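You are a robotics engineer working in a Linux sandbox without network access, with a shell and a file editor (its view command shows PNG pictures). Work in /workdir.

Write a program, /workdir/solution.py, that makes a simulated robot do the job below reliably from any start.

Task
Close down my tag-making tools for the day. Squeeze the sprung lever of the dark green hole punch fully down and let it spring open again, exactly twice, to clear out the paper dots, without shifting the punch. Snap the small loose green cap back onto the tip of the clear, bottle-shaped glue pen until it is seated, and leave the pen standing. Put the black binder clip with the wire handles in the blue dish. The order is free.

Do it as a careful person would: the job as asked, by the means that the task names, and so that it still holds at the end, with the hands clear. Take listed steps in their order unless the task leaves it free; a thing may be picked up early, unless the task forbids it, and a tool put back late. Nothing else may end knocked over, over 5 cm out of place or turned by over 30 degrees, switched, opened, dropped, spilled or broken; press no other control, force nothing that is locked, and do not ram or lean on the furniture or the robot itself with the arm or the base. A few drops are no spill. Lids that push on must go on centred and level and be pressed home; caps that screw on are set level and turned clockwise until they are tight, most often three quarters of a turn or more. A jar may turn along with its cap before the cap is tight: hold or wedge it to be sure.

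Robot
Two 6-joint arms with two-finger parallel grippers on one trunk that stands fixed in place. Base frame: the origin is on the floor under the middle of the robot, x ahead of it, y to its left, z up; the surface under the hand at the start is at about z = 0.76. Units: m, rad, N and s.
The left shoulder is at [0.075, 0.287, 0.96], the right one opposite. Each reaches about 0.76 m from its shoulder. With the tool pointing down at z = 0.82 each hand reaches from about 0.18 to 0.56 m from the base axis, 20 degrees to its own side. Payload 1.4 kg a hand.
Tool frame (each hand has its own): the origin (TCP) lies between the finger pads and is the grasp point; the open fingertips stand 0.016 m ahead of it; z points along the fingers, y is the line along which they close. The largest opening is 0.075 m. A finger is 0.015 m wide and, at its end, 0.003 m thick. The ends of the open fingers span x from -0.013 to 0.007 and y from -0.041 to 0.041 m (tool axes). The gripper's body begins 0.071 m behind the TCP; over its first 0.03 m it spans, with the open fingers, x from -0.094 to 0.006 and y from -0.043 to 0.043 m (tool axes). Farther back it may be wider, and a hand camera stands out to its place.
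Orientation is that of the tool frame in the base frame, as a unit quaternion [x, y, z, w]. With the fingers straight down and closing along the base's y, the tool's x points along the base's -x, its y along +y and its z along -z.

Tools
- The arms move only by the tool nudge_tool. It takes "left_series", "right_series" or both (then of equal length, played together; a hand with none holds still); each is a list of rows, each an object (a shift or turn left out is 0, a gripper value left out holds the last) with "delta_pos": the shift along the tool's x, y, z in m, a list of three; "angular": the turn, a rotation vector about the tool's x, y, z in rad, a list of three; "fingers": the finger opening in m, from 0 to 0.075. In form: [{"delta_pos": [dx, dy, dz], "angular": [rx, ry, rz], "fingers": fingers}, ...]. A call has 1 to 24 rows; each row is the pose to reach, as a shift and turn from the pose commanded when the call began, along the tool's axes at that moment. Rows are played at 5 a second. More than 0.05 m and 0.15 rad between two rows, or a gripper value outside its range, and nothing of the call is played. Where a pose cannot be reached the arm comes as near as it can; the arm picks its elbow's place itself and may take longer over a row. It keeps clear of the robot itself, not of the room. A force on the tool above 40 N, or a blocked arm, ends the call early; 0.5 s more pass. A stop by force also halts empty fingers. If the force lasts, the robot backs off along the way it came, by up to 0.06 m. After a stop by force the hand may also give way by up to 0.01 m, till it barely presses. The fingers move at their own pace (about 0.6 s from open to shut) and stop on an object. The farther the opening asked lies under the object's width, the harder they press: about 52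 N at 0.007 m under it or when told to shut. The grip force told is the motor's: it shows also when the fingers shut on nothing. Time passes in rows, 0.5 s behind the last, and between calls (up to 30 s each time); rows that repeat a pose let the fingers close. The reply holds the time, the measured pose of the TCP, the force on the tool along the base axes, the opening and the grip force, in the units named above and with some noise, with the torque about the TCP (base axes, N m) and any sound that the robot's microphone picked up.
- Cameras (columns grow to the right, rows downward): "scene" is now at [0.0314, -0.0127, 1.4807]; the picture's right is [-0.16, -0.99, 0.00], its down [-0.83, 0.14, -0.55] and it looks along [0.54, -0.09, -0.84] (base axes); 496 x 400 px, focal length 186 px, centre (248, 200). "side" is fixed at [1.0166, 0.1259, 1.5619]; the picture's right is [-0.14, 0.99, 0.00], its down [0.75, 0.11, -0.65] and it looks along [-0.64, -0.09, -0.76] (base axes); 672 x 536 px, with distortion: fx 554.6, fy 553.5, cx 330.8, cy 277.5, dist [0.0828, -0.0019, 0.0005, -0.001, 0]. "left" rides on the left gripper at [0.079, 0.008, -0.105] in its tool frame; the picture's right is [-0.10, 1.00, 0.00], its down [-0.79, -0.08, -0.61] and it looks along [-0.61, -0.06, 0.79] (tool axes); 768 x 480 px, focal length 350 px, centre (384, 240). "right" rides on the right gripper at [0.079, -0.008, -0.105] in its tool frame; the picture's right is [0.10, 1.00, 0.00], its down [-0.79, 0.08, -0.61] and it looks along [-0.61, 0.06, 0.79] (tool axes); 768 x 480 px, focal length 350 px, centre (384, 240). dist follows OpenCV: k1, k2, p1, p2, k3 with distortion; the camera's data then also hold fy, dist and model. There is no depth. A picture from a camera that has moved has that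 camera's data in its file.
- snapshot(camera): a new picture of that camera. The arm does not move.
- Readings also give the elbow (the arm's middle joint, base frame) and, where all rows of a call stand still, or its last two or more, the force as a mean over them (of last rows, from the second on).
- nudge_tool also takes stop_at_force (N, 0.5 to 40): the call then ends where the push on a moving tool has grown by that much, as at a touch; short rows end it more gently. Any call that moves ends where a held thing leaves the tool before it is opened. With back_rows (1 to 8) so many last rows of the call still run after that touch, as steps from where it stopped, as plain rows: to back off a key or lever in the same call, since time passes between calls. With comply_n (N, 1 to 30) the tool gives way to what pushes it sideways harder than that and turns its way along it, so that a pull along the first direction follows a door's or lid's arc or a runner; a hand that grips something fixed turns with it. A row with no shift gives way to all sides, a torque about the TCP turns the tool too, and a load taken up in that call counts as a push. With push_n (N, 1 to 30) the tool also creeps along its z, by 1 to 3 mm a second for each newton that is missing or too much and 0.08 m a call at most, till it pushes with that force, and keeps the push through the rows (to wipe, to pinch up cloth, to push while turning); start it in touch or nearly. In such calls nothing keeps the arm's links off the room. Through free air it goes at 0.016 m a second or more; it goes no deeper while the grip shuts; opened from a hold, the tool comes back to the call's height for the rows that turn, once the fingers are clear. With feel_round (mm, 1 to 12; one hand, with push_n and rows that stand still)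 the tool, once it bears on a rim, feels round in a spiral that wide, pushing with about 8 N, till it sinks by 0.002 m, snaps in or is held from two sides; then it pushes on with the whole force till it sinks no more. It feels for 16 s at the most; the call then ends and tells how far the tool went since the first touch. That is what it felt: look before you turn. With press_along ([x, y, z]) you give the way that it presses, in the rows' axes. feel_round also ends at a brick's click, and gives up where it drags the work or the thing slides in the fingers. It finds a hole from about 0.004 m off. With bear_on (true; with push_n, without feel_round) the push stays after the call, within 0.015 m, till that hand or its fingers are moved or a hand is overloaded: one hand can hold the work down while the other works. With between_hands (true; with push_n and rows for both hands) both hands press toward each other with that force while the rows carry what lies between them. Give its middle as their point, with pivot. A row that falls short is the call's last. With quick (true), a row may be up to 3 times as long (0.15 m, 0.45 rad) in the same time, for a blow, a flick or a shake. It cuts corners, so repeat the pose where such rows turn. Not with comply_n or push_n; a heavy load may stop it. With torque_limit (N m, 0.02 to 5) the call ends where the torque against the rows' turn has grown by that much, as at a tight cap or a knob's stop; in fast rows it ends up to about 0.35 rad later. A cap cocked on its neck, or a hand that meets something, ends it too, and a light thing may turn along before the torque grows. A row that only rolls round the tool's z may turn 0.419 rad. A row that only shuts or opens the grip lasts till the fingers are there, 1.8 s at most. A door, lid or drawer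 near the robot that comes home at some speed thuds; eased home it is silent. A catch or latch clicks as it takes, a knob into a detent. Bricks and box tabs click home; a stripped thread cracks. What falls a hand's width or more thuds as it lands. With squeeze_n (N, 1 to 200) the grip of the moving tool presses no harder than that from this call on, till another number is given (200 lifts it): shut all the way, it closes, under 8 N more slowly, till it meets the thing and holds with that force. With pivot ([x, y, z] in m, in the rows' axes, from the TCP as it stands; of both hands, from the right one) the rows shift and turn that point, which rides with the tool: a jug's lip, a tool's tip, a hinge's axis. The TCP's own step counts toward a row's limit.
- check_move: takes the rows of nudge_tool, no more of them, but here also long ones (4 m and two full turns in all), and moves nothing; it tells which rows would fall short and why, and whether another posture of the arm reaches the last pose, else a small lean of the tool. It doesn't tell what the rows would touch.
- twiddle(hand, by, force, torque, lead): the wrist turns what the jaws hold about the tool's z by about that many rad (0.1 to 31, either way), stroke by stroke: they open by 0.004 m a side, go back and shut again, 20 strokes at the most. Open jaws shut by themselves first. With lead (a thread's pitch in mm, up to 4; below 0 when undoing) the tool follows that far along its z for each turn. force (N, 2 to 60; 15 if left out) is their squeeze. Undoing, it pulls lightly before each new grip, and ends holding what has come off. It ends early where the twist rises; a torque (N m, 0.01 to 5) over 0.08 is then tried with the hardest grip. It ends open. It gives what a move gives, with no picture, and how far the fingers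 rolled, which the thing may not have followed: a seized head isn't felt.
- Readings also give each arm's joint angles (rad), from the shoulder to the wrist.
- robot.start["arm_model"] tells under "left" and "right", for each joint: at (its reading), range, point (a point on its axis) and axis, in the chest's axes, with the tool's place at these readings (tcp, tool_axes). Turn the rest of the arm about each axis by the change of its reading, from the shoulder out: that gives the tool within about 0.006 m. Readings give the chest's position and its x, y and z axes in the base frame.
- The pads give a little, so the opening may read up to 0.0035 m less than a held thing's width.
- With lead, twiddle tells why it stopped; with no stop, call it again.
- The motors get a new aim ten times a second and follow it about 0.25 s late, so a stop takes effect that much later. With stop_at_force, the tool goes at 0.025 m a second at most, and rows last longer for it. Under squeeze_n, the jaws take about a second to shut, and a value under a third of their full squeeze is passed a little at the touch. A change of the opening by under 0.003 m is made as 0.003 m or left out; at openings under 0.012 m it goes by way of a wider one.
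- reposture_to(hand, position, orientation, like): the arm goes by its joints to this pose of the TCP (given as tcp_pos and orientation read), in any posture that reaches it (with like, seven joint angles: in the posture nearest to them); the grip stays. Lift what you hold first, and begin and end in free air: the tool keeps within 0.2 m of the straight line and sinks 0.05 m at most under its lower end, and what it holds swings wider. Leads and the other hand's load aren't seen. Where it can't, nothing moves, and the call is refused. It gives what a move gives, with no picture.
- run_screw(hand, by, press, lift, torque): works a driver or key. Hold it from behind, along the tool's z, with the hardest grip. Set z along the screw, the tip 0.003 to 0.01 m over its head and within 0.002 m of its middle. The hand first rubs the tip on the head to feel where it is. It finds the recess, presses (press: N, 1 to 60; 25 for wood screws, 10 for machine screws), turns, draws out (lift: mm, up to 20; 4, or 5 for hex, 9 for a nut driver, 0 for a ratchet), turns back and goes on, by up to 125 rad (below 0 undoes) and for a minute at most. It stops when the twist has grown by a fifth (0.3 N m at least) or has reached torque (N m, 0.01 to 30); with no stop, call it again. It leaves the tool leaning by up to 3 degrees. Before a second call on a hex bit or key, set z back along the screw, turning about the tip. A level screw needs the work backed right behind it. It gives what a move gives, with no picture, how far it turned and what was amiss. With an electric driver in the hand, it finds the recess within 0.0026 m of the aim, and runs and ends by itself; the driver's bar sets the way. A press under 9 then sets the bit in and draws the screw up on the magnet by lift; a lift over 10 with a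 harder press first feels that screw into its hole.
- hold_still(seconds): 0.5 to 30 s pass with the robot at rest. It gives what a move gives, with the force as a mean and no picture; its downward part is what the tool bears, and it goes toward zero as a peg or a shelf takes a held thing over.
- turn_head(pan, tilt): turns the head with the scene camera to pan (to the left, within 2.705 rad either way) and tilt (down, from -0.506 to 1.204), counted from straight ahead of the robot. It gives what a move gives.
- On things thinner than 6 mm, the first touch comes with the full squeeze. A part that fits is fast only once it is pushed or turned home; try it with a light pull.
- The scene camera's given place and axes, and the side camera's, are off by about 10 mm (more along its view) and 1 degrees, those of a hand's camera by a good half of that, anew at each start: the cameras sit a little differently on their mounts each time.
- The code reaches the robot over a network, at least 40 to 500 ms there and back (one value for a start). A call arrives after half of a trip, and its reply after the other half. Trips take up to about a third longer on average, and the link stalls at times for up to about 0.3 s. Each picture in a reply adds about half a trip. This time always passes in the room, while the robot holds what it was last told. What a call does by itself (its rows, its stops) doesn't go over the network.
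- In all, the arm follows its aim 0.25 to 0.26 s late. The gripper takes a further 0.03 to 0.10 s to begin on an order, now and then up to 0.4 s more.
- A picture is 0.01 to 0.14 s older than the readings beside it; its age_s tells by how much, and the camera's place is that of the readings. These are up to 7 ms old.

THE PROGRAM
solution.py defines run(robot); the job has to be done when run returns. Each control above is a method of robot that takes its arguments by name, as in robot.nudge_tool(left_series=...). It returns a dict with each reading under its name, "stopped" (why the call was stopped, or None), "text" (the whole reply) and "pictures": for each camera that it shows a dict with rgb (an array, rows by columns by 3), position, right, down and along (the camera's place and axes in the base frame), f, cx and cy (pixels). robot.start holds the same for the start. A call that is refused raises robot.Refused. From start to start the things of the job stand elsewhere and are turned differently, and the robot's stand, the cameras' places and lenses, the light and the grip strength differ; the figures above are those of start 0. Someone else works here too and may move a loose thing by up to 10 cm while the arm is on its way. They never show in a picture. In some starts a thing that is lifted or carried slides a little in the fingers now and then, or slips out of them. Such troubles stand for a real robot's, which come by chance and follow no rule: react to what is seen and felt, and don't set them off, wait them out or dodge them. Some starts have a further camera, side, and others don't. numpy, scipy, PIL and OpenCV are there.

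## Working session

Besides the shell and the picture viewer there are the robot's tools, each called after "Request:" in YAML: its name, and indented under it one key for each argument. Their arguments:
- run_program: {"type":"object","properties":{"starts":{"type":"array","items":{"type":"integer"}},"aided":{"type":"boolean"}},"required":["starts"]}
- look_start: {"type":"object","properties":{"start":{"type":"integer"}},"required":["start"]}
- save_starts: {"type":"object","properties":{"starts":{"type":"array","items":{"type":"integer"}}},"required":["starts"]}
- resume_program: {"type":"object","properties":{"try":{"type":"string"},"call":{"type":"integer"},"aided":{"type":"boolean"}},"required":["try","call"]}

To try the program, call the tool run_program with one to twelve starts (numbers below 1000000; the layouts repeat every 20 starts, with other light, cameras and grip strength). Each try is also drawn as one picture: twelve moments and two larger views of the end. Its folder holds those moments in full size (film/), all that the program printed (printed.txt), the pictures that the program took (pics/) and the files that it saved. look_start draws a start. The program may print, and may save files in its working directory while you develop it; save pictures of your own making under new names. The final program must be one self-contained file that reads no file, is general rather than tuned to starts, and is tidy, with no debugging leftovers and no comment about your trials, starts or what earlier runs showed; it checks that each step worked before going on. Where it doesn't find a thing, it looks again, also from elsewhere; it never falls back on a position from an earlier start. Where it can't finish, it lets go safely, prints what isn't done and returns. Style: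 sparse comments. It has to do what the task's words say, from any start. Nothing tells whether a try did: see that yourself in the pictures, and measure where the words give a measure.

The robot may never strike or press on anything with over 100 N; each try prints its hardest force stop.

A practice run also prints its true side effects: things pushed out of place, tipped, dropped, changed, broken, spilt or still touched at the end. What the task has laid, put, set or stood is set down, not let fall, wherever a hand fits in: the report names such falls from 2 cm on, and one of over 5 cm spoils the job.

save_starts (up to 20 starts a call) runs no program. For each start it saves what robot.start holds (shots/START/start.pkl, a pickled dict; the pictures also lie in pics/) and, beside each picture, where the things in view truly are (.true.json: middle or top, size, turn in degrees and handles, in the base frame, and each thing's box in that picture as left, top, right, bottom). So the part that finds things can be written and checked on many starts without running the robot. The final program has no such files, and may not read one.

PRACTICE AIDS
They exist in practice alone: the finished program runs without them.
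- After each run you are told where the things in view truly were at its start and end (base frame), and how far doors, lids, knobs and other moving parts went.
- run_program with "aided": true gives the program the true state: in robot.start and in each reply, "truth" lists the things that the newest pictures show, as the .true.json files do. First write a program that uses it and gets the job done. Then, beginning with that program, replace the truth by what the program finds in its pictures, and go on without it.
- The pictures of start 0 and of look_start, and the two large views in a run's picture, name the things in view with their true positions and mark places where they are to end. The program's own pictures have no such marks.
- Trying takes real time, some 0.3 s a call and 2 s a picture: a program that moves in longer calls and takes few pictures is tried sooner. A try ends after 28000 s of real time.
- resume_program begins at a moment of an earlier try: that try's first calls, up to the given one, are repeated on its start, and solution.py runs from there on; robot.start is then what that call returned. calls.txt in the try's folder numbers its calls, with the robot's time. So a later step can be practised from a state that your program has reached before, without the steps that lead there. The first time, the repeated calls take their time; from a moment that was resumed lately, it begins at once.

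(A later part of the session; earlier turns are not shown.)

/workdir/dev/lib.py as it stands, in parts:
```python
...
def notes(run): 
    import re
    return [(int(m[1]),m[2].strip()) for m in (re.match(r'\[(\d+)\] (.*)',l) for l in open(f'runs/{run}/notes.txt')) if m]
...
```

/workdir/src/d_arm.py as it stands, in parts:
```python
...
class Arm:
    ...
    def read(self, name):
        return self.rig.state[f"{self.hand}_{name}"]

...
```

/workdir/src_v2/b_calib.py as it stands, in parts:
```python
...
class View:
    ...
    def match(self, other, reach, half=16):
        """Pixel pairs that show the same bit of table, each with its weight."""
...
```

Request:
run_program:
  starts: [13,14,15,16,17,18,19,32,40]

```text
start 13: the program ran to its end; ended at 264 s after 166 calls; force stops 0; side effects: none; picture: runs/015_start13/film.png
truly, at the start (base frame, m): punch lever middle [0.297, -0.226, 0.81], turned to -0.0 degrees (shut 0.0, open 22.0); glue pen middle [0.385, -0.194, 0.817], turned 170.0 degrees; binder clip middle [0.503, 0.148, 0.768], turned -91.0 degrees; blue sorting dish middle [0.643, 0.127, 0.776], turned 49.0 degrees; one-hole punch middle [0.286, -0.216, 0.78], turned -135.0 degrees; cap of the glue pen middle [0.445, -0.049, 0.769], turned -135.0 degrees; stapler arm middle [0.426, -0.394, 0.774], turned to -0.0 degrees (shut 0.0, open 7.0); staple magazine middle [0.408, -0.408, 0.774], turned to -0.0 degrees (shut 0.0, open 4.0); cream hang card with a checked header middle [0.547, -0.27, 0.762], turned -130.0 degrees; rose-gold stapler middle [0.402, -0.417, 0.774], turned -32.0 degrees; plain white card middle [0.573, -0.279, 0.76], turned -142.0 degrees; brown kraft card middle [0.439, -0.424, 0.76], turned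 -101.0 degrees; blue side tab of the game carton middle [0.626, -0.175, 0.772], turned to -0.0 degrees (shut -5.0, open 150.0); aged tan card middle [0.512, -0.391, 0.761], turned -180.0 degrees; strip of tape backing middle [0.52, -0.416, 0.762], its own corners [[0.522, -0.402, 0.763], [0.51, -0.427, 0.762], [0.517, -0.432, 0.762], [0.528, -0.404, 0.763]], 100% lying open; windmill postage stamp middle [0.622, -0.301, 0.762], turned -131.0 degrees
truly, at the end (base frame, m): punch lever middle [0.298, -0.226, 0.81], turned to -0.0 degrees (shut 0.0, open 22.0); glue pen middle [0.384, -0.195, 0.817], turned 170.0 degrees; binder clip middle [0.646, 0.125, 0.772], turned -107.0 degrees; blue sorting dish middle [0.643, 0.127, 0.776], turned 49.0 degrees; strip of white gauze middle [0.187, -0.513, 0.761], its own corners [[0.221, -0.447, 0.761], [0.124, -0.556, 0.76], [0.152, -0.579, 0.76], [0.248, -0.469, 0.762]], 96% lying open; rose-gold stapler middle [0.402, -0.417, 0.774], turned -32.0 degrees; staple magazine middle [0.408, -0.408, 0.774], turned to -0.0 degrees (shut 0.0, open 4.0); pale yellow card middle [0.421, -0.531, 0.76], turned -141.0 degrees; stapler arm middle [0.426, -0.394, 0.774], turned to -0.0 degrees (shut 0.0, open 7.0); art brush middle [0.315, -0.647, 0.765], turned -45.0 degrees; brown kraft card middle [0.439, -0.424, 0.76], turned -101.0 degrees; cut-out tea card middle [0.452, -0.59, 0.764], turned -149.0 degrees; narrow dust flap of the white box middle [0.518, -0.551, 0.81], turned to -0.0 degrees (shut 155.0, open 0.0); open white scrap box middle [0.477, -0.601, 0.782], turned -139.0 degrees; cap of the glue pen middle [0.384, -0.195, 0.87], turned -149.0 degrees; piece of inked corrugated board middle [0.515, -0.522, 0.762], turned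 -135.0 degrees
truly, parts that move: punch lever turns from 0 (shut) to 22 (open) degrees: -0 at the start, -0 to 19.2 on the way, -0 at the end; stapler arm turns from 0 (shut) to 7 (open) degrees: -0 at the start, -0 to -0 on the way, -0 at the end; staple magazine turns from 0 (shut) to 4 (open) degrees: -0 at the start, -0 to -0 on the way, -0 at the end; blue side tab of the game carton turns from -5 (shut) to 150 (open) degrees: -0 at the start, -0 to -0 on the way, -0 at the end; narrow dust flap of the white box turns from 155 (shut) to 0 (open) degrees: -0 at the start, -0 to -0 on the way, -0 at the end; barcode flap of the game carton turns from -5 (shut) to 150 (open) degrees: -0 at the start, -0 to -0 on the way, -0 at the end

start 14: the program ran to its end; ended at 288 s after 186 calls; force stops 0; side effects: none; picture: runs/015_start14/film.png
truly, at the start (base frame, m): punch lever middle [0.333, -0.12, 0.81], turned to -0.0 degrees (shut 0.0, open 22.0); glue pen middle [0.557, 0.014, 0.817], turned -157.0 degrees; binder clip middle [0.409, 0.108, 0.768], turned -82.0 degrees; blue sorting dish middle [0.566, 0.215, 0.776], turned -118.0 degrees; art brush middle [0.35, -0.541, 0.765], turned -45.0 degrees; pale yellow card middle [0.456, -0.424, 0.76], turned -141.0 degrees; rose-gold stapler middle [0.437, -0.311, 0.774], turned -32.0 degrees; staple magazine middle [0.444, -0.302, 0.774], turned to -0.0 degrees (shut 0.0, open 4.0); cap of the glue pen middle [0.481, 0.057, 0.769], turned -135.0 degrees; cut-out tea card middle [0.488, -0.484, 0.764], turned -149.0 degrees; stapler arm middle [0.461, -0.288, 0.774], turned to -0.0 degrees (shut 0.0, open 7.0); open white scrap box middle [0.513, -0.495, 0.782], turned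 -139.0 degrees; brown kraft card middle [0.475, -0.318, 0.76], turned -101.0 degrees; narrow dust flap of the white box middle [0.553, -0.444, 0.81], turned to -0.0 degrees (shut 155.0, open 0.0); cut-out ticket card middle [0.525, -0.524, 0.764], turned -123.0 degrees; one-hole punch middle [0.322, -0.11, 0.78], turned -135.0 degrees
truly, at the end (base frame, m): punch lever middle [0.333, -0.12, 0.81], turned to -0.0 degrees (shut 0.0, open 22.0); glue pen middle [0.552, 0.011, 0.817], turned -157.0 degrees; binder clip middle [0.571, 0.213, 0.772], turned -99.0 degrees; blue sorting dish middle [0.566, 0.215, 0.776], turned -118.0 degrees; art brush middle [0.35, -0.541, 0.765], turned -45.0 degrees; pale yellow card middle [0.456, -0.424, 0.76], turned -141.0 degrees; rose-gold stapler middle [0.437, -0.311, 0.774], turned -32.0 degrees; cut-out tea card middle [0.488, -0.484, 0.764], turned -149.0 degrees; staple magazine middle [0.444, -0.302, 0.774], turned to -0.0 degrees (shut 0.0, open 4.0); open white scrap box middle [0.513, -0.495, 0.782], turned -139.0 degrees; narrow dust flap of the white box middle [0.553, -0.444, 0.81], turned to -0.0 degrees (shut 155.0, open 0.0); stapler arm middle [0.461, -0.288, 0.774], turned to -0.0 degrees (shut 0.0, open 7.0); cut-out ticket card middle [0.525, -0.524, 0.764], turned -123.0 degrees; brown kraft card middle [0.475, -0.318, 0.76], turned -101.0 degrees; strip of peeled liner middle [0.546, -0.426, 0.764], turned -152.0 degrees; piece of inked corrugated board middle [0.55, -0.416, 0.762], turned -135.0 degrees
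truly, parts that move: punch lever turns from 0 (shut) to 22 (open) degrees: -0 at the start, -0 to 22 on the way, -0 at the end; staple magazine turns from 0 (shut) to 4 (open) degrees: -0 at the start, -0 to -0 on the way, -0 at the end; stapler arm turns from 0 (shut) to 7 (open) degrees: -0 at the start, -0 to -0 on the way, -0 at the end; narrow dust flap of the white box turns from 155 (shut) to 0 (open) degrees: -0 at the start, -0 to -0 on the way, -0 at the end; blue side tab of the game carton turns from -5 (shut) to 150 (open) degrees: -0 at the start, -0 to -0 on the way, -0 at the end; barcode flap of the game carton turns from -5 (shut) to 150 (open) degrees: -0 at the start, -0 to -0 on the way, -0 at the end

start 15: the program ran to its end; ended at 545 s after 282 calls; force stops 0; side effects: none; picture: runs/015_start15/film.png
truly, at the start (base frame, m): punch lever middle [0.57, -0.15, 0.81], turned to -0.0 degrees (shut 0.0, open 22.0); glue pen middle [0.42, -0.022, 0.817], turned 6.0 degrees; binder clip middle [0.451, 0.147, 0.768], turned 57.0 degrees; blue sorting dish middle [0.623, 0.196, 0.776], turned -10.0 degrees; cap of the glue pen middle [0.55, 0.08, 0.769], turned -90.0 degrees; one-hole punch middle [0.555, -0.15, 0.78], turned -90.0 degrees
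truly, at the end (base frame, m): punch lever middle [0.57, -0.15, 0.81], turned to -0.0 degrees (shut 0.0, open 22.0); glue pen middle [0.42, -0.022, 0.817], turned 6.0 degrees; binder clip middle [0.615, 0.197, 0.772], turned 79.0 degrees; blue sorting dish middle [0.622, 0.196, 0.776], turned -10.0 degrees
truly, parts that move: punch lever turns from 0 (shut) to 22 (open) degrees: -0 at the start, -0 to -0 on the way, -0 at the end; blue side tab of the game carton turns from -5 (shut) to 150 (open) degrees: -0 at the start, -0 to -0 on the way, -0 at the end; barcode flap of the game carton turns from -5 (shut) to 150 (open) degrees: -0 at the start, -0 to -0 on the way, -0 at the end; stapler arm turns from 0 (shut) to 7 (open) degrees: -0 at the start, -0 to -0 on the way, -0 at the end; staple magazine turns from 0 (shut) to 4 (open) degrees: -0 at the start, -0 to -0 on the way, -0 at the end
Not done: working the punch twice (the hole punch was not in its place).

start 16: the program ran to its end; ended at 310 s after 185 calls; force stops 0; side effects: none; picture: runs/015_start16/film.png
truly, at the start (base frame, m): punch lever middle [0.297, -0.156, 0.81], turned to -0.0 degrees (shut 0.0, open 22.0); glue pen middle [0.324, -0.02, 0.817], turned 79.0 degrees; binder clip middle [0.575, 0.052, 0.768], turned 49.0 degrees; blue sorting dish middle [0.489, 0.164, 0.776], turned -102.0 degrees; one-hole punch middle [0.286, -0.145, 0.78], turned -135.0 degrees; cap of the glue pen middle [0.445, 0.021, 0.769], turned -135.0 degrees; stapler arm middle [0.426, -0.324, 0.774], turned to -0.0 degrees (shut 0.0, open 7.0); staple magazine middle [0.408, -0.337, 0.774], turned to -0.0 degrees (shut 0.0, open 4.0); rose-gold stapler middle [0.402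, -0.347, 0.774], turned -32.0 degrees; cream hang card with a checked header middle [0.547, -0.199, 0.762], turned -130.0 degrees; brown kraft card middle [0.439, -0.353, 0.76], turned -101.0 degrees; plain white card middle [0.573, -0.209, 0.76], turned -142.0 degrees; aged tan card middle [0.512, -0.32, 0.761], turned -180.0 degrees; strip of tape backing middle [0.52, -0.346, 0.762], its own corners [[0.522, -0.331, 0.763], [0.51, -0.357, 0.762], [0.517, -0.361, 0.762], [0.528, -0.333, 0.763]], 100% lying open; blue side tab of the game carton middle [0.626, -0.104, 0.772], turned to -0.0 degrees (shut -5.0, open 150.0); windmill postage stamp middle [0.622, -0.23, 0.762], turned -131.0 degrees
truly, at the end (base frame, m): punch lever middle [0.298, -0.155, 0.81], turned to -0.0 degrees (shut 0.0, open 22.0); glue pen middle [0.324, -0.02, 0.817], turned 78.0 degrees; binder clip middle [0.419, 0.111, 0.772], turned 61.0 degrees; blue sorting dish middle [0.424, 0.106, 0.776], turned -103.0 degrees; strip of white gauze middle [0.187, -0.442, 0.761], its own corners [[0.221, -0.377, 0.761], [0.124, -0.485, 0.76], [0.152, -0.509, 0.76], [0.248, -0.398, 0.762]], 96% lying open; art brush middle [0.315, -0.576, 0.765], turned -45.0 degrees; pale yellow card middle [0.421, -0.46, 0.76], turned -141.0 degrees; rose-gold stapler middle [0.402, -0.347, 0.774], turned -32.0 degrees; cut-out tea card middle [0.452, -0.519, 0.764], turned -149.0 degrees; staple magazine middle [0.408, -0.337, 0.774], turned to -0.0 degrees (shut 0.0, open 4.0); open white scrap box middle [0.477, -0.53, 0.782], turned -139.0 degrees; stapler arm middle [0.426, -0.324, 0.774], turned to -0.0 degrees (shut 0.0, open 7.0); narrow dust flap of the white box middle [0.518, -0.48, 0.81], turned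 to -0.0 degrees (shut 155.0, open 0.0); brown kraft card middle [0.439, -0.353, 0.76], turned -101.0 degrees; cut-out ticket card middle [0.49, -0.56, 0.764], turned -123.0 degrees; cap of the craft glue middle [0.574, -0.503, 0.884], turned 177.0 degrees
truly, parts that move: punch lever turns from 0 (shut) to 22 (open) degrees: -0 at the start, -0 to 22 on the way, -0 at the end; stapler arm turns from 0 (shut) to 7 (open) degrees: -0 at the start, -0 to -0 on the way, -0 at the end; staple magazine turns from 0 (shut) to 4 (open) degrees: -0 at the start, -0 to -0 on the way, -0 at the end; blue side tab of the game carton turns from -5 (shut) to 150 (open) degrees: -0 at the start, -0 to -0 on the way, -0 at the end; narrow dust flap of the white box turns from 155 (shut) to 0 (open) degrees: -0 at the start, -0 to -0 on the way, -0 at the end; barcode flap of the game carton turns from -5 (shut) to 150 (open) degrees: -0 at the start, -0 to -0 on the way, -0 at the end

start 17: the program ran to its end; ended at 295 s after 180 calls; force stops 0; side effects: none; picture: runs/015_start17/film.png
truly, at the start (base frame, m): punch lever middle [0.297, -0.085, 0.81], turned to -0.0 degrees (shut 0.0, open 22.0); glue pen middle [0.365, 0.066, 0.817], turned -98.0 degrees; binder clip middle [0.644, 0.193, 0.768], turned 85.0 degrees; blue sorting dish middle [0.545, 0.284, 0.776], turned -149.0 degrees; one-hole punch middle [0.286, -0.074, 0.78], turned -135.0 degrees; cap of the glue pen middle [0.445, 0.092, 0.769], turned -135.0 degrees; staple magazine middle [0.408, -0.267, 0.774], turned to -0.0 degrees (shut 0.0, open 4.0); stapler arm middle [0.426, -0.253, 0.774], turned to -0.0 degrees (shut 0.0, open 7.0); rose-gold stapler middle [0.402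, -0.276, 0.774], turned -32.0 degrees; brown kraft card middle [0.439, -0.282, 0.76], turned -101.0 degrees; cream hang card with a checked header middle [0.547, -0.129, 0.762], turned -130.0 degrees; aged tan card middle [0.512, -0.25, 0.761], turned -180.0 degrees; plain white card middle [0.573, -0.138, 0.76], turned -142.0 degrees; strip of tape backing middle [0.52, -0.275, 0.762], its own corners [[0.522, -0.26, 0.763], [0.51, -0.286, 0.762], [0.517, -0.29, 0.762], [0.528, -0.262, 0.763]], 100% lying open; pale yellow card middle [0.421, -0.389, 0.76], turned -141.0 degrees; blue side tab of the game carton middle [0.626, -0.034, 0.772], turned to -0.0 degrees (shut -5.0, open 150.0)
truly, at the end (base frame, m): punch lever middle [0.297, -0.085, 0.81], turned to -0.0 degrees (shut 0.0, open 22.0); glue pen middle [0.364, 0.066, 0.817], turned -97.0 degrees; binder clip middle [0.613, 0.294, 0.772], turned 91.0 degrees; blue sorting dish middle [0.62, 0.293, 0.776], turned -149.0 degrees; art brush middle [0.315, -0.506, 0.765], turned -45.0 degrees; pale yellow card middle [0.421, -0.389, 0.76], turned -141.0 degrees; cut-out tea card middle [0.452, -0.449, 0.764], turned -149.0 degrees; open white scrap box middle [0.477, -0.459, 0.782], turned -139.0 degrees; rose-gold stapler middle [0.402, -0.276, 0.774], turned -32.0 degrees; cut-out ticket card middle [0.49, -0.489, 0.764], turned -123.0 degrees; narrow dust flap of the white box middle [0.518, -0.409, 0.81], turned to -0.0 degrees (shut 155.0, open 0.0); staple magazine middle [0.408, -0.267, 0.774], turned to -0.0 degrees (shut 0.0, open 4.0); cap of the craft glue middle [0.574, -0.433, 0.884], turned 177.0 degrees; strip of peeled liner middle [0.51, -0.39, 0.764], turned -152.0 degrees; brown kraft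 card middle [0.439, -0.282, 0.76], turned -101.0 degrees; piece of inked corrugated board middle [0.515, -0.38, 0.762], turned -135.0 degrees
truly, parts that move: punch lever turns from 0 (shut) to 22 (open) degrees: -0 at the start, -0 to 22 on the way, -0 at the end; staple magazine turns from 0 (shut) to 4 (open) degrees: -0 at the start, -0 to -0 on the way, -0 at the end; stapler arm turns from 0 (shut) to 7 (open) degrees: -0 at the start, -0 to -0 on the way, -0 at the end; blue side tab of the game carton turns from -5 (shut) to 150 (open) degrees: -0 at the start, -0 to -0 on the way, -0 at the end; narrow dust flap of the white box turns from 155 (shut) to 0 (open) degrees: -0 at the start, -0 to -0 on the way, -0 at the end; barcode flap of the game carton turns from -5 (shut) to 150 (open) degrees: -0 at the start, -0 to -0 on the way, -0 at the end

start 18: the program ran to its end; ended at 300 s after 178 calls; force stops 0; side effects: none; picture: runs/015_start18/film.png
truly, at the start (base frame, m): punch lever middle [0.297, -0.085, 0.81], turned to -0.0 degrees (shut 0.0, open 22.0); glue pen middle [0.455, 0.021, 0.817], turned -166.0 degrees; binder clip middle [0.39, 0.163, 0.768], turned -33.0 degrees; blue sorting dish middle [0.666, 0.378, 0.776], turned -180.0 degrees; one-hole punch middle [0.286, -0.074, 0.78], turned -135.0 degrees; cap of the glue pen middle [0.445, 0.092, 0.769], turned -135.0 degrees; stapler arm middle [0.426, -0.253, 0.774], turned to -0.0 degrees (shut 0.0, open 7.0); staple magazine middle [0.408, -0.267, 0.774], turned to -0.0 degrees (shut 0.0, open 4.0); rose-gold stapler middle [0.402, -0.276, 0.774], turned -32.0 degrees; brown kraft card middle [0.439, -0.282, 0.76], turned -101.0 degrees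; cream hang card with a checked header middle [0.547, -0.129, 0.762], turned -130.0 degrees; aged tan card middle [0.512, -0.25, 0.761], turned -180.0 degrees; strip of white gauze middle [0.187, -0.371, 0.761], its own corners [[0.221, -0.306, 0.761], [0.124, -0.415, 0.76], [0.152, -0.438, 0.76], [0.248, -0.328, 0.762]], 96% lying open; plain white card middle [0.573, -0.138, 0.76], turned -142.0 degrees; blue side tab of the game carton middle [0.626, -0.034, 0.772], turned to -0.0 degrees (shut -5.0, open 150.0); pale yellow card middle [0.421, -0.389, 0.76], turned -141.0 degrees
truly, at the end (base frame, m): punch lever middle [0.298, -0.085, 0.81], turned to -0.0 degrees (shut 0.0, open 22.0); glue pen middle [0.454, 0.021, 0.817], turned -166.0 degrees; binder clip middle [0.673, 0.377, 0.772], turned -82.0 degrees; blue sorting dish middle [0.666, 0.378, 0.776], turned -180.0 degrees; art brush middle [0.315, -0.506, 0.765], turned -45.0 degrees; strip of white gauze middle [0.187, -0.371, 0.761], its own corners [[0.221, -0.306, 0.761], [0.124, -0.415, 0.76], [0.152, -0.438, 0.76], [0.248, -0.328, 0.762]], 96% lying open; pale yellow card middle [0.421, -0.389, 0.76], turned -141.0 degrees; cut-out tea card middle [0.452, -0.449, 0.764], turned -149.0 degrees; open white scrap box middle [0.477, -0.459, 0.782], turned -139.0 degrees; cut-out ticket card middle [0.49, -0.489, 0.764], turned -123.0 degrees; narrow dust flap of the white box middle [0.518, -0.409, 0.81], turned to -0.0 degrees (shut 155.0, open 0.0); rose-gold stapler middle [0.402, -0.276, 0.774], turned -32.0 degrees; cap of the craft glue middle [0.574, -0.433, 0.884], turned 177.0 degrees; staple magazine middle [0.408, -0.267, 0.774], turned to -0.0 degrees (shut 0.0, open 4.0); strip of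 peeled liner middle [0.51, -0.39, 0.764], turned -152.0 degrees; piece of inked corrugated board middle [0.515, -0.38, 0.762], turned -135.0 degrees
truly, parts that move: punch lever turns from 0 (shut) to 22 (open) degrees: -0 at the start, -0 to 22 on the way, -0 at the end; stapler arm turns from 0 (shut) to 7 (open) degrees: -0 at the start, -0 to -0 on the way, -0 at the end; staple magazine turns from 0 (shut) to 4 (open) degrees: -0 at the start, -0 to -0 on the way, -0 at the end; blue side tab of the game carton turns from -5 (shut) to 150 (open) degrees: -0 at the start, -0 to -0 on the way, -0 at the end; narrow dust flap of the white box turns from 155 (shut) to 0 (open) degrees: -0 at the start, -0 to -0 on the way, -0 at the end; barcode flap of the game carton turns from -5 (shut) to 150 (open) degrees: -0 at the start, -0 to -0 on the way, -0 at the end

start 19: the program ran to its end; ended at 343 s after 197 calls; force stops 0; side effects: none; picture: runs/015_start19/film.png
truly, at the start (base frame, m): punch lever middle [0.333, -0.191, 0.81], turned to -0.0 degrees (shut 0.0, open 22.0); glue pen middle [0.462, -0.144, 0.817], turned 3.0 degrees; binder clip middle [0.526, 0.082, 0.768], turned 74.0 degrees; blue sorting dish middle [0.614, 0.158, 0.776], turned 48.0 degrees; one-hole punch middle [0.322, -0.18, 0.78], turned -135.0 degrees; staple magazine middle [0.444, -0.373, 0.774], turned to -0.0 degrees (shut 0.0, open 4.0); stapler arm middle [0.461, -0.359, 0.774], turned to -0.0 degrees (shut 0.0, open 7.0); rose-gold stapler middle [0.437, -0.382, 0.774], turned -32.0 degrees; brown kraft card middle [0.475, -0.388, 0.76], turned -101.0 degrees; cap of the glue pen middle [0.481, -0.014, 0.769], turned -135.0 degrees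; cream hang card with a checked header middle [0.582, -0.235, 0.762], turned -130.0 degrees; aged tan card middle [0.547, -0.356, 0.761], turned -180.0 degrees; strip of tape backing middle [0.555, -0.381, 0.762], its own corners [[0.557, -0.366, 0.763], [0.546, -0.392, 0.762], [0.552, -0.396, 0.762], [0.564, -0.368, 0.763]], 100% lying open; plain white card middle [0.608, -0.244, 0.76], turned -142.0 degrees; strip of white gauze middle [0.223, -0.477, 0.761], its own corners [[0.257, -0.412, 0.761], [0.16, -0.521, 0.76], [0.187, -0.544, 0.76], [0.283, -0.434, 0.762]], 96% lying open; pale yellow card middle [0.456, -0.495, 0.76], turned -141.0 degrees
truly, at the end (base frame, m): punch lever middle [0.334, -0.191, 0.81], turned to -0.0 degrees (shut 0.0, open 22.0); glue pen middle [0.46, -0.144, 0.817], turned 3.0 degrees; binder clip middle [0.606, 0.16, 0.772], turned 75.0 degrees; blue sorting dish middle [0.614, 0.158, 0.776], turned 48.0 degrees; strip of white gauze middle [0.223, -0.477, 0.761], its own corners [[0.257, -0.412, 0.761], [0.16, -0.521, 0.76], [0.187, -0.544, 0.76], [0.283, -0.434, 0.762]], 96% lying open; art brush middle [0.35, -0.612, 0.765], turned -45.0 degrees; rose-gold stapler middle [0.437, -0.382, 0.774], turned -32.0 degrees; staple magazine middle [0.444, -0.373, 0.774], turned to -0.0 degrees (shut 0.0, open 4.0); pale yellow card middle [0.456, -0.495, 0.76], turned -141.0 degrees; stapler arm middle [0.461, -0.359, 0.774], turned to -0.0 degrees (shut 0.0, open 7.0); brown kraft card middle [0.475, -0.388, 0.76], turned -101.0 degrees; cut-out tea card middle [0.488, -0.555, 0.764], turned -149.0 degrees; open white scrap box middle [0.512, -0.565, 0.782], turned -139.0 degrees; narrow dust flap of the white box middle [0.553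, -0.515, 0.81], turned to -0.0 degrees (shut 155.0, open 0.0); piece of inked corrugated board middle [0.55, -0.486, 0.762], turned -135.0 degrees; strip of peeled liner middle [0.545, -0.497, 0.764], turned -152.0 degrees
truly, parts that move: punch lever turns from 0 (shut) to 22 (open) degrees: -0 at the start, -0 to 22 on the way, -0 at the end; staple magazine turns from 0 (shut) to 4 (open) degrees: -0 at the start, -0 to -0 on the way, -0 at the end; stapler arm turns from 0 (shut) to 7 (open) degrees: -0 at the start, -0 to -0 on the way, -0 at the end; narrow dust flap of the white box turns from 155 (shut) to 0 (open) degrees: -0 at the start, -0 to -0 on the way, -0 at the end; barcode flap of the game carton turns from -5 (shut) to 150 (open) degrees: -0 at the start, -0 to -0 on the way, -0 at the end; blue side tab of the game carton turns from -5 (shut) to 150 (open) degrees: -0 at the start, -0 to -0 on the way, -0 at the end

start 32: the program ran to its end; ended at 325 s after 205 calls; force stops 0; side effects: none; picture: runs/015_start32/film.png
truly, at the start (base frame, m): punch lever middle [0.262, -0.191, 0.81], turned to -0.0 degrees (shut 0.0, open 22.0); glue pen middle [0.347, -0.17, 0.817], turned 0.0 degrees; binder clip middle [0.546, 0.045, 0.768], turned -134.0 degrees; blue sorting dish middle [0.537, 0.198, 0.776], turned -37.0 degrees; one-hole punch middle [0.251, -0.18, 0.78], turned -135.0 degrees; cap of the glue pen middle [0.41, -0.014, 0.769], turned -135.0 degrees; stapler arm middle [0.39, -0.359, 0.774], turned to -0.0 degrees (shut 0.0, open 7.0); staple magazine middle [0.373, -0.373, 0.774], turned to -0.0 degrees (shut 0.0, open 4.0); rose-gold stapler middle [0.366, -0.382, 0.774], turned -32.0 degrees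; cream hang card with a checked header middle [0.511, -0.235, 0.762], turned -130.0 degrees; brown kraft card middle [0.404, -0.388, 0.76], turned -101.0 degrees; plain white card middle [0.538, -0.244, 0.76], turned -142.0 degrees; aged tan card middle [0.477, -0.356, 0.761], turned -180.0 degrees; blue side tab of the game carton middle [0.591, -0.14, 0.772], turned to -0.0 degrees (shut -5.0, open 150.0); strip of tape backing middle [0.485, -0.381, 0.762], its own corners [[0.486, -0.366, 0.763], [0.475, -0.392, 0.762], [0.482, -0.396, 0.762], [0.493, -0.368, 0.763]], 100% lying open; thin torn strip middle [0.525, -0.383, 0.76], its own corners [[0.53, -0.36, 0.76], [0.511, -0.402, 0.76], [0.514, -0.404, 0.76], [0.53, -0.384, 0.76]], 100% lying open
truly, at the end (base frame, m): punch lever middle [0.263, -0.191, 0.81], turned to -0.0 degrees (shut 0.0, open 22.0); glue pen middle [0.345, -0.173, 0.817], turned 0.0 degrees; binder clip middle [0.544, 0.197, 0.772], turned -102.0 degrees; blue sorting dish middle [0.537, 0.198, 0.776], turned -37.0 degrees; rose-gold stapler middle [0.366, -0.382, 0.774], turned -32.0 degrees; art brush middle [0.279, -0.612, 0.765], turned -45.0 degrees; pale yellow card middle [0.385, -0.495, 0.76], turned -141.0 degrees; staple magazine middle [0.373, -0.373, 0.774], turned to -0.0 degrees (shut 0.0, open 4.0); stapler arm middle [0.39, -0.359, 0.774], turned to -0.0 degrees (shut 0.0, open 7.0); cut-out tea card middle [0.417, -0.555, 0.764], turned -149.0 degrees; brown kraft card middle [0.404, -0.388, 0.76], turned -101.0 degrees; narrow dust flap of the white box middle [0.482, -0.515, 0.81], turned to -0.0 degrees (shut 155.0, open 0.0); open white scrap box middle [0.442, -0.565, 0.782], turned -139.0 degrees; piece of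 inked corrugated board middle [0.479, -0.486, 0.762], turned -135.0 degrees; strip of peeled liner middle [0.475, -0.496, 0.764], turned -152.0 degrees; cut-out ticket card middle [0.455, -0.595, 0.764], turned -123.0 degrees
truly, parts that move: punch lever turns from 0 (shut) to 22 (open) degrees: -0 at the start, -0 to 22 on the way, -0 at the end; stapler arm turns from 0 (shut) to 7 (open) degrees: -0 at the start, -0 to -0 on the way, -0 at the end; staple magazine turns from 0 (shut) to 4 (open) degrees: -0 at the start, -0 to -0 on the way, -0 at the end; blue side tab of the game carton turns from -5 (shut) to 150 (open) degrees: -0 at the start, -0 to -0 on the way, -0 at the end; narrow dust flap of the white box turns from 155 (shut) to 0 (open) degrees: -0 at the start, -0 to -0 on the way, -0 at the end; barcode flap of the game carton turns from -5 (shut) to 150 (open) degrees: -0 at the start, -0 to -0 on the way, -0 at the end

start 40: the program ran to its end; ended at 310 s after 183 calls; force stops 0; side effects: binder clip was let fall 2 cm into its place; picture: runs/015_start40/film.png
truly, at the start (base frame, m): punch lever middle [0.333, -0.191, 0.81], turned to -0.0 degrees (shut 0.0, open 22.0); glue pen middle [0.382, -0.062, 0.817], turned -58.0 degrees; binder clip middle [0.433, 0.09, 0.768], turned 45.0 degrees; blue sorting dish middle [0.722, 0.173, 0.776], turned -109.0 degrees; one-hole punch middle [0.322, -0.18, 0.78], turned -135.0 degrees; cap of the glue pen middle [0.481, -0.014, 0.769], turned -135.0 degrees; staple magazine middle [0.444, -0.373, 0.774], turned to -0.0 degrees (shut 0.0, open 4.0); stapler arm middle [0.461, -0.359, 0.774], turned to -0.0 degrees (shut 0.0, open 7.0); rose-gold stapler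 middle [0.437, -0.382, 0.774], turned -32.0 degrees; brown kraft card middle [0.475, -0.388, 0.76], turned -101.0 degrees; cream hang card with a checked header middle [0.582, -0.235, 0.762], turned -130.0 degrees; strip of white gauze middle [0.223, -0.477, 0.761], its own corners [[0.257, -0.412, 0.761], [0.16, -0.521, 0.76], [0.187, -0.544, 0.76], [0.283, -0.434, 0.762]], 96% lying open; aged tan card middle [0.547, -0.356, 0.761], turned -180.0 degrees; plain white card middle [0.608, -0.244, 0.76], turned -142.0 degrees; strip of tape backing middle [0.555, -0.381, 0.762], its own corners [[0.557, -0.366, 0.763], [0.546, -0.392, 0.762], [0.552, -0.396, 0.762], [0.564, -0.368, 0.763]], 100% lying open; pale yellow card middle [0.456, -0.495, 0.76], turned -141.0 degrees
truly, at the end (base frame, m): punch lever middle [0.333, -0.191, 0.81], turned to -0.0 degrees (shut 0.0, open 22.0); glue pen middle [0.38, -0.058, 0.817], turned -58.0 degrees; binder clip middle [0.705, 0.178, 0.777], turned 80.0 degrees; blue sorting dish middle [0.722, 0.174, 0.776], turned -109.0 degrees; strip of white gauze middle [0.223, -0.477, 0.761], its own corners [[0.257, -0.412, 0.761], [0.16, -0.521, 0.76], [0.187, -0.544, 0.76], [0.283, -0.434, 0.762]], 96% lying open; art brush middle [0.35, -0.612, 0.765], turned -45.0 degrees; rose-gold stapler middle [0.437, -0.382, 0.774], turned -32.0 degrees; staple magazine middle [0.444, -0.373, 0.774], turned to -0.0 degrees (shut 0.0, open 4.0); pale yellow card middle [0.456, -0.495, 0.76], turned -141.0 degrees; stapler arm middle [0.461, -0.359, 0.774], turned to -0.0 degrees (shut 0.0, open 7.0); brown kraft card middle [0.475, -0.388, 0.76], turned -101.0 degrees; cut-out tea card middle [0.488, -0.555, 0.764], turned -149.0 degrees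; open white scrap box middle [0.513, -0.565, 0.782], turned -139.0 degrees; narrow dust flap of the white box middle [0.553, -0.515, 0.81], turned to -0.0 degrees (shut 155.0, open 0.0); piece of inked corrugated board middle [0.55, -0.486, 0.762], turned -135.0 degrees; strip of peeled liner middle [0.546, -0.496, 0.764], turned -152.0 degrees
truly, parts that move: punch lever turns from 0 (shut) to 22 (open) degrees: -0 at the start, -0 to 22 on the way, -0 at the end; staple magazine turns from 0 (shut) to 4 (open) degrees: -0 at the start, -0 to -0 on the way, -0 at the end; stapler arm turns from 0 (shut) to 7 (open) degrees: -0 at the start, -0 to -0 on the way, -0 at the end; narrow dust flap of the white box turns from 155 (shut) to 0 (open) degrees: -0 at the start, -0 to -0 on the way, -0 at the end; barcode flap of the game carton turns from -5 (shut) to 150 (open) degrees: -0 at the start, -0 to -0 on the way, -0 at the end; blue side tab of the game carton turns from -5 (shut) to 150 (open) degrees: -0 at the start, -0 to -0 on the way, -0 at the end
```

```bash
cd /workdir; cat > sumry.py <<'E'
import sys,glob,re
for d in sorted(glob.glob(f'runs/{sys.argv[1]}_start*'),key=lambda d:int(d.split('start')[1])):
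    L=open(d+'/notes.txt').read().splitlines();o=[];lev=None
    for i,l in enumerate(L):
        n,t=(l.split('] ',1)+[''])[:2] if l.startswith('[') else ('',l)
        t=re.sub(r'\s+',' ',t.strip());n=n[1:]
        if t.startswith('lever'):
            if i+1==len(L) or not('lever' in L[i+1] or 'thud' in L[i+1]): o.append('L'+'/'.join(t.split()[1:3]))
            continue
        if t.startswith(('settle','press','RIM','TRUE','lower','off')) : continue
        if t.startswith('links'):
            k=eval(t[6:].split(']')[0]+']');t=f'minlink {min(k)} '+('' if 'False' not in t else 'NOTIPS')
        elif t.startswith('find'):
            t=re.sub(r'np.float\d+\((.*?)\)',r'\1',t)
            m=re.match(r'find (.*?) (\d) \[(.*?)\] (.*)',t);t=('' if int(n)<40 else f'@{n} ')+f"{m[1].split()[-1]}:{m[3]}"+('' if int(n)<40 and m[4]!='None' else m[4])
        elif t.startswith('check'):
            m=re.match(r'check (.*?) ([\d.]+) ([\d.]+) \[(.*)\]',t);v=[float(x) for x in m[4].split()]
            if float(m[2])>(0.55 if 'pen' in m[1] else 0.65) and max(abs(v[0]),abs(v[1]))<3.5 and float(m[3])>0.4: continue
            t=f'@{n} '+t
        elif t.startswith('held'):
            m=re.match(r'held ([\d.]+) \[(.*)\] (.*)',t);v=[float(x) for x in m[2].split()]
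            if float(m[1])>0.75 and max(map(abs,v))<1.3: continue
            t=f'@{n} '+t
        elif t.startswith('axis'):
            if float(t.split()[1])>0.36: continue
        elif t.startswith('clip width'):
            if abs(float(t.split()[-1])-0.031)<0.0016: continue
        elif t.startswith('black'): t='blk'+t.split()[-1]
        elif t.startswith('plan'): t=t.split('[')[0][5:14]+(' R' if 'right' in t else '')
        elif 'snap' in t and 'REPLY' in t: t='snap@'+L[i+1].split()[2]
        elif t=="REPLY ['heard: thud']" and 'lever' in L[i+1]: t='T'
        else: t=f'@{n} '+t
        o.append(t.strip()[:220])
    print(d.split('/')[1],'|'.join(o)[:2500])
E
python3 sumry.py 015
```

```text
015_start13 minlink 5|cap:0.88, 0.75, 0.6|pen:0.71|punch:0.88|clip:0.88|dish:0.94|cap 0.959 R|snap@9.0|clip 0.15|drop 0.22|@97 low|blk0.56|punch 1.0 R|@114 check hole punch 0.86 0.29 [-1.5 0.5 95.4]|L19.9/21.8|@129 REPLY ["right hand out of reach, approached as far as the arm can: row 1 (row 1: the arm would meet the robot's body; short by 0.009 m and 0.017 rad)"]|@146 UNSETTLED [ 6.2 1. 1.6 10.4 -41.1 -7.5]|L18.8/18.5|@154 REPLY ["right hand out of reach, approached as far as the arm can: row 1 (row 1: the arm would meet the robot's body; short by 0.011 m and 0.017 rad)"]|blk0.57
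015_start14 minlink 2|cap:0.9, 0.75, 0.6|pen:0.81|punch:0.85|clip:0.89|dish:0.94|cap 2.009 R|axis 0.35 [-0.25 -0.75 0. ]|snap@7.5|@81 check cap 0.82 1.0 [-4.5 -3.2 0. ]|clip 0.13|@83 check glue pen 0.74 1.0 [-6.9 -2.8 0. ]|@89 pen:0.7[0.5519 0.0143 0. ]|@89 AGAIN the glue pen was moved|clip 0.13|drop 0.0|@101 low|blk0.68|punch 1.0 R|T|L24.9/31.8|@156 UNSETTLED [ 0.7 0.5 0. 17.5 -29.2 1.7]|T|L24.8/31.2|@177 check cap 0.8 1.0 [-4.7 -3.1 0. ]|@183 cap:0.6, 0.6, 0.87[0.5527 0.0145 0. ]|blk0.67
015_start15 minlink 5|cap:0.86, 0.73, 0.6|pen:0.77|punch:0.8|clip:0.85|dish:0.88|cap 1.138|@51 held 0.99 [-0.9 -1.5] 0.0108|@58 held 0.7 [0.2 0.7] 0.0108|@61 held 0.69 [0. 0.3] 0.0108|snap@9.0|clip 0.03|drop 0.22|@102 low|blk0.93|punch 1.9 R|@118 check hole punch 0.0 0.0 [0. 0. 0.]|@125 punch:0.87[ 0.5611 -0.1534 0.0096]|@125 AGAIN the hole punch was not in its place|punch 1.9 R|@130 check hole punch 0.0 0.0 [0. 0. 0.]|@137 punch:0.87[ 0.561 -0.1532 0.0084]|@137 AGAIN the hole punch was not in its place|punch 1.9 R|@142 check hole punch 0.0 0.0 [0. 0. 0.]|@150 punch:0.87[ 0.5612 -0.1536 0.0119]|@150 AGAIN the hole punch was not in its place|punch 1.9 R|@156 check hole punch 0.0 0.0 [0. 0. 0.]|@164 punch:0.87[ 0.5612 -0.1536 0.0066]|@164 AGAIN the hole punch was not in its place|punch 1.9 R|@170 check hole punch 0.0 0.0 [0. 0. 0.]|@178 punch:0.87[ 0.5611 -0.1537 0.0009]|@178 AGAIN the hole punch was not in its place|punch 1.9 R|@185 check hole punch 0.0 0.0 [0. 0. 0.]|@193 punch:0.87[ 0.5611 -0.1536 0.0073]|@193 AGAIN the hole punch was not in its place|blk0.96|punch 1.9 R|@206 check hole punch 0.0 0.0 [0. 0. 0.]|@214 punch:0.87[ 0.5612 -0.1536 0.0148]|@214 AGAIN the hole punch was not in its place|punch 1.9 R|@220 check hole punch 0.0 0.0 [0. 0. 0.]|@228 punch:0.87[ 0.5611 -0.1537 0.0133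]|@228 AGAIN the hole punch was not in its place|punch 1.9 R|@234 check hole punch 0.0 0.0 [0. 0. 0.]|@242 punch:0.87[ 0.5611 -0.1536 0.0129]|@242 AGAIN the hole punch was not in its place|punch 1.9 R|@248 check hole punch 0.0 0.0 [0. 0. 0.]|@256 punch:0.87[ 0.561 -0.1536 0.0089]|@256 AGAIN the hole punch was not in its place|punch 1.9 R|@262 check hole punch 0.0 0.0 [0. 0. 0.]|@269 punch:0.88[ 0.5611 -0.1535 0.0093]|@269 AGAIN the hole punch was not in its place|punch 1.9 R|@274 check hole punch 0.0 0.0 [0. 0. 0.]|@281 punch:0.87[ 0.561 -0.1535 0.0131]|@281 AGAIN the hole punch was not in its place
015_start16 minlink 4|cap:0.87, 0.76, 0.6|pen:0.81|punch:0.82|clip:0.8|dish:0.94|cap 0.974|snap@9.0|clip 0.04|drop 0.0|@93 low|@95 check blue dish 0.98 0.28 [-63.5 -58.1 0. ]|@102 dish:0.94[0.4131 0.1164 0. ]|drop 0.0|@102 low|blk1.04|punch 0.8 R|T|L24.6/32.2|T|L24.6/31.1|blk1.05
015_start17 minlink 3|cap:0.89, 0.75, 0.6|pen:0.74|punch:0.83|clip:0.84|dish:0.93|cap 1.940|snap@9.0|clip 0.27|drop 0.0|@95 low|@97 check blue dish 0.68 0.84 [73.3 11.5 0. ]|@104 dish:0.81[0.6089 0.3055 0. ]|drop 0.0|@104 low|blk1.05|punch 0.9 R|T|L25.2/30.9|@155 UNSETTLED [ 0.1 -0.5 -0.3 23. -25.3 -1.3]|T|L25.3/32.0|blk1.08
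015_start18 minlink 0|cap:0.87, 0.74, 0.6|pen:0.77|punch:0.83|clip:0.88|dish:0.93|cap 2.028|snap@10.5|clip 0.40|drop 0.22|@101 low|blk0.58|punch 0.9 R|T|L25.0/30.7|@154 UNSETTLED [ 0. 0.2 0.2 26.1 -28.9 1.5]|T|L25.4/30.2|blk0.58
015_start19 minlink 4|cap:0.89, 0.77, 0.6|pen:0.79|punch:0.86|clip:0.79|dish:0.94|cap 1.052 R|@50 held 0.99 [ 0.1 -2.6] 0.0107|snap@10.5|clip 0.55|@92 check binder clip 0.0 1.0 [0. 0. 0.]|@99 clip:0.89[0.4435 0.0741 2.6244]|@99 AGAIN the binder clip was not in its place|clip 0.00|drop 0.22|@111 low|blk0.97|punch 0.8 R|@142 UNSETTLED [ 2.1 0.3 0.2 6.4 -25.6 -1.3]|T|L25.4/31.7|@172 UNSETTLED [ 0.8 0.1 0.2 12. -34.4 -1.4]|T|L25.7/32.5|blk0.93
015_start32 minlink 4|cap:0.86, 0.74, 0.6|pen:0.81|punch:0.85|clip:0.83|dish:0.94|cap 0.956 R|snap@9.0|clip 0.05|@101 UNSETTLED [ 4.1 -1.7 1.8 30.5 62.2 2.5]|@114 UNSETTLED [ 3.5 -1.6 -1.8 34.6 77.2 4.5]|drop 0.0|@116 low|blk0.71|punch 1.7 R|@132 check glue pen 0.75 1.0 [-3.4 -3.8 0. ]|@150 UNSETTLED [ -2.4 -0.6 -0.6 7.7 -18.7 -2.2]|T|L23.3/30.7|@180 UNSETTLED [ -0.3 -0.3 -0.5 14.9 -37.7 0.1]|T|L23.4/31.9|blk0.7
015_start40 minlink 4|cap:0.9, 0.76, 0.6|pen:0.73|punch:0.86|clip:0.88|dish:0.92|cap 1.115|snap@9.0|@93 check cap 0.93 1.0 [-1.6 4.1 0. ]|clip 0.40|@95 check glue pen 0.63 1.0 [-1.9 4.1 0. ]|drop 1.79|blk0.92|punch 0.9 R|T|L24.7/31.2|@159 UNSETTLED [ 0.4 0.3 0.2 14.6 -34.7 -3.3]|T|L24.8/31.6|@180 check cap 0.93 1.0 [-1.6 4.1 0. ]|blk0.91
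```

```bash
cd /workdir && for s in 14 40 32; do echo == $s; awk -F'[][]' '$2>=50 && $2<=93' runs/015_start$s/notes.txt | grep -E "lower|press|off|snap|axis|held" | sed 's/  */ /g' | cut -c1-130 | head -32; done
```

```text
== 14
[56] held 0.98 [-0. 0.1] 0.0116
[56] axis 0.35 [-0.25 -0.75 0. ]
[56] off 0.7
[59] lower [ 0.4 -0.5 118.3] [ 2.3 11.9 0.3 2. 1.6 -1.2]
[60] lower [ -0.2 0.5 118.3] [ 1.1 15.8 0.4 0.8 1.6 -1.2]
[61] lower [ -1.5 -0.4 112.8] [ 0.6 10.6 0.4 -3.4 1.9 -1.2]
[62] lower [ 0.7 0. 109. ] [ 2.2 6.4 0.3 2.8 4.2 -1.2]
[63] lower [ -0.9 -0.1 107.3] [ 0.7 11.5 -3.6 1.2 2.5 -1.2]
[64] lower [ -0.5 -1.2 105.6] [ 2.3 12.9 -3.6 -2.8 2.8 -1.1]
[65] lower [ -0.7 0. 103.7] [ 1.3 12.5 -1.6 -5.7 2.8 -1.1]
[66] press 1.5 [ -0.5 0.1 101.1] [-2.4, -1.7, 1.7] 2.2 [ 0.6 -2.4 0. 2.3 -0.1 0. ]
[67] press 3.0 [ 1. 0.1 100.6] [-4.3, -3.3, 2.3] 3.6 [-1.4 -0.4 0. -3.7 -2.1 0. ]
[68] press 4.5 [ 1.9 1.7 100.6] [-0.1, 0.6, 5.0] 4.9 [ 0.6 -0.4 3. -13.7 -0.1 0. ]
[69] press 6.0 [ 3. 2.1 100.1] [3.6, 2.2, 7.1] 6.1 [ 0.6 -0.4 7. -22.7 0.9 0. ]
[70] REPLY ['heard: snap']
[70] press 7.5 [ 1.3 1.5 98.1] [-4.4, -2.5, 6.9] 7.2 [ 2.6 -0.4 12. -20.7 4.9 0. ]
[71] press 9.5 [ 0.9 0.8 97.8] [-0.2, -0.7, 9.0] 9.1 [ 2.6 -0.4 12. -17.7 6.9 0. ]
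[72] press 7.1 [ 1. -0.5 98.2] [-4.9, -2.7, 5.9] 6.9 [ 0.6 1.6 5. -8.7 6.9 0. ]
[73] press 4.8 [ 0.6 0.7 99.9] [-4.5, -2.9, 2.6] 4.8 [ 2.6 -0.4 3. -6.7 6.9 0. ]
[74] press 2.4 [ 1.7 -0.2 100.1] [0.2, -0.1, 2.2] 2.4 [ 0.6 -0.4 3. -8.7 7.9 0. ]
[75] press 0.0 [ -2.4 -1.2 101.1] [9.2, 5.4, 1.8] 0.5 [ 2.6 -2.4 -4. 16.3 6.9 0. ]
== 40
[57] held 0.97 [0.3 0.1] 0.0106
[57] axis 0.56 [-0.25 0.25 0. ]
[57] off -1.8
[64] held 0.96 [-0. 0.1] 0.0106
[64] axis 0.55 [-0.25 0.25 0. ]
[64] off 0.9
[69] lower [ -0.2 -0.3 116.2] [ -2.1 -10. -4. 2.7 -0.7 2.2]
[70] lower [ 0.1 0.8 114.5] [-0.6 10.6 -6.9 3.3 -0.9 1.2]
[71] lower [ -0.7 0.2 113.6] [-1.9 13.3 -6.9 0.4 -1.3 1.2]
[72] lower [ 0.4 0.5 112.3] [-0.4 15.2 -6.9 -0. -1.4 1.1]
[73] lower [ -0.8 0.3 109. ] [-1.7 12.8 -6.8 -2.1 -1.9 1.1]
[74] lower [ -0. 1. 106.3] [-0.2 11.7 -6.8 -3.9 -1.9 1.1]
[75] lower [ 0.7 0.1 106.1] [ 0.5 15.5 -6.8 -2.8 -2.4 1. ]
[76] lower [ 0.1 -0.6 103.2] [-0.7 12.9 -5.6 -1.5 -2.9 1. ]
[77] press 1.5 [ 0.9 -1.5 101.4] [1.1, -1.2, 1.9] 2.3 [ 0.5 -2.7 0.9 -6.4 -0.2 0. ]
[78] press 3.0 [ 0.2 -0.7 101.4] [-1.8, 2.5, 4.0] 3.8 [ 0.5 -2.7 -0.1 -1.4 -0.2 0. ]
[79] press 4.5 [ 0.7 -0.9 101.3] [-0.1, 0.0, 4.2] 5.2 [ 0.5 -2.7 0.9 -4.4 0.8 0. ]
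[80] press 6.0 [ 1.7 -0.5 100.4] [-2.2, 0.3, 7.3] 6.5 [-1.5 -0.7 0.9 -6.4 0.8 -1. ]
[81] press 7.5 [ 0.6 -0.8 100.3] [-1.4, 2.3, 7.0] 7.9 [ 0.5 -0.7 0.9 -4.4 0.8 -1. ]
[82] REPLY ['heard: snap']
[82] press 9.0 [ 0.1 -0.2 98.8] [-2.2, 1.3, 10.2] 9.0 [ 0.5 0.3 4.9 -6.4 0.8 -1. ]
[83] press 11.0 [ 0.2 -1.1 98.9] [1.2, -0.4, 12.9] 11.0 [ 1.5 -0.7 6.9 -11.4 0.8 -1. ]
[84] press 8.2 [ 0.7 -1.1 99.5] [1.6, -1.8, 8.5] 8.4 [ 0.5 0.3 2.9 -8.4 -0.2 -1. ]
[85] press 5.5 [ 0.5 -0. 99.8] [-4.3, 4.1, 3.7] 5.7 [-1.5 0.3 0.9 -2.4 -2.2 -1. ]
[86] press 2.8 [-1.1 -1.4 99.7] [-6.0, 6.7, 0.9] 3.0 [ 3.5 0.3 0.9 -2.4 -0.2 0. ]
[87] press 0.0 [ -2. 0.5 101. ] [-2.0, 2.3, -1.1] 0.7 [ 0.5 -0.7 -4.1 11.6 -4.2 2. ]
== 32
[50] held 0.99 [ 0.7 -0.4] 0.0114
[57] held 0.96 [ 0.1 -0.2] 0.0112
[57] axis 0.38 [-0.5 -0.25 0. ]
[57] off -1.3
[59] held 0.96 [0.1 0.1] 0.0112
[59] axis 0.37 [-0.5 -0.25 0. ]
[59] off -0.2
[59] lower [ 0.1 0.3 118.6] [-1.7 -9.6 2.9 0.1 -1.2 -3.3]
[60] lower [ -0.4 -0.6 115.6] [ 0. 5.2 3.1 -1.8 -1. -3.5]
[61] lower [ -0. -1.3 113.2] [ 2.9 6.7 3.2 -3.1 -1.3 -0.6]
[62] lower [ 0.2 -1.1 110.2] [ 3. 4.6 3.4 -2.4 -4.4 1.4]
[63] lower [ -0.1 -0.1 108.8] [ 1.6 10.4 3.7 -4. -5.8 -0.5]
[64] lower [ -0.2 -0.2 106. ] [ 1.6 7.7 4. -4.4 -6.1 -0.5]
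[65] lower [ -0.1 -0.1 103.6] [ 1.5 6.4 4.3 -4.4 -6.5 -0.5]
[66] press 1.5 [ 1.1 0.8 101.4] [-2.4, -1.4, 2.6] 2.7 [-0.3 -3.6 -0.2 -3.6 -1.9 1. ]
[67] press 3.0 [ 1.3 0.9 101. ] [-3.5, -1.0, 3.0] 4.0 [-0.3 -1.6 -1.2 -3.6 -1.9 -0. ]
[68] press 4.5 [ 0.5 1.7 100.8] [1.5, 0.4, 5.4] 5.3 [ 1.7 -1.6 -0.2 -3.6 -3.9 1. ]
[69] press 6.0 [ 0.4 1.6 100.5] [-0.7, -0.5, 6.5] 6.7 [ 1.7 -0.6 -0.2 -3.6 -3.9 1. ]
[70] press 7.5 [ 0.9 0.7 99.9] [-1.3, -1.2, 7.5] 7.9 [-1.3 1.4 -0.2 -4.6 -3.9 -0. ]
[71] REPLY ['heard: snap']
[71] press 9.0 [ 1.1 1. 99.4] [0.0, 0.2, 8.2] 9.0 [-1.3 3.4 -0.2 -6.6 -4.9 -0. ]
[72] press 11.0 [ 1.2 0.4 99. ] [1.6, 1.3, 10.9] 10.7 [-3.3 3.4 1.8 -8.6 -4.9 -0. ]
[73] press 8.2 [ 1.8 0.8 99.7] [-0.1, 0.6, 8.6] 8.2 [ -5.3 1.4 1.8 -10.6 -8.9 -0. ]
[74] press 5.5 [ 1.4 1. 100. ] [-3.1, -0.4, 3.3] 5.6 [ -5.3 1.4 -0.2 -6.6 -10.9 -0. ]
[75] press 2.8 [ 0. 0.5 100. ] [0.9, -0.2, 0.8] 2.9 [ -5.3 1.4 -1.2 0.4 -10.9 1. ]
[76] press 0.0 [-0.7 0.1 99.8] [-1.1, -0.1, -0.6] 0.2 [ -5.3 1.4 -1.2 3.4 -10.9 -0. ]
```

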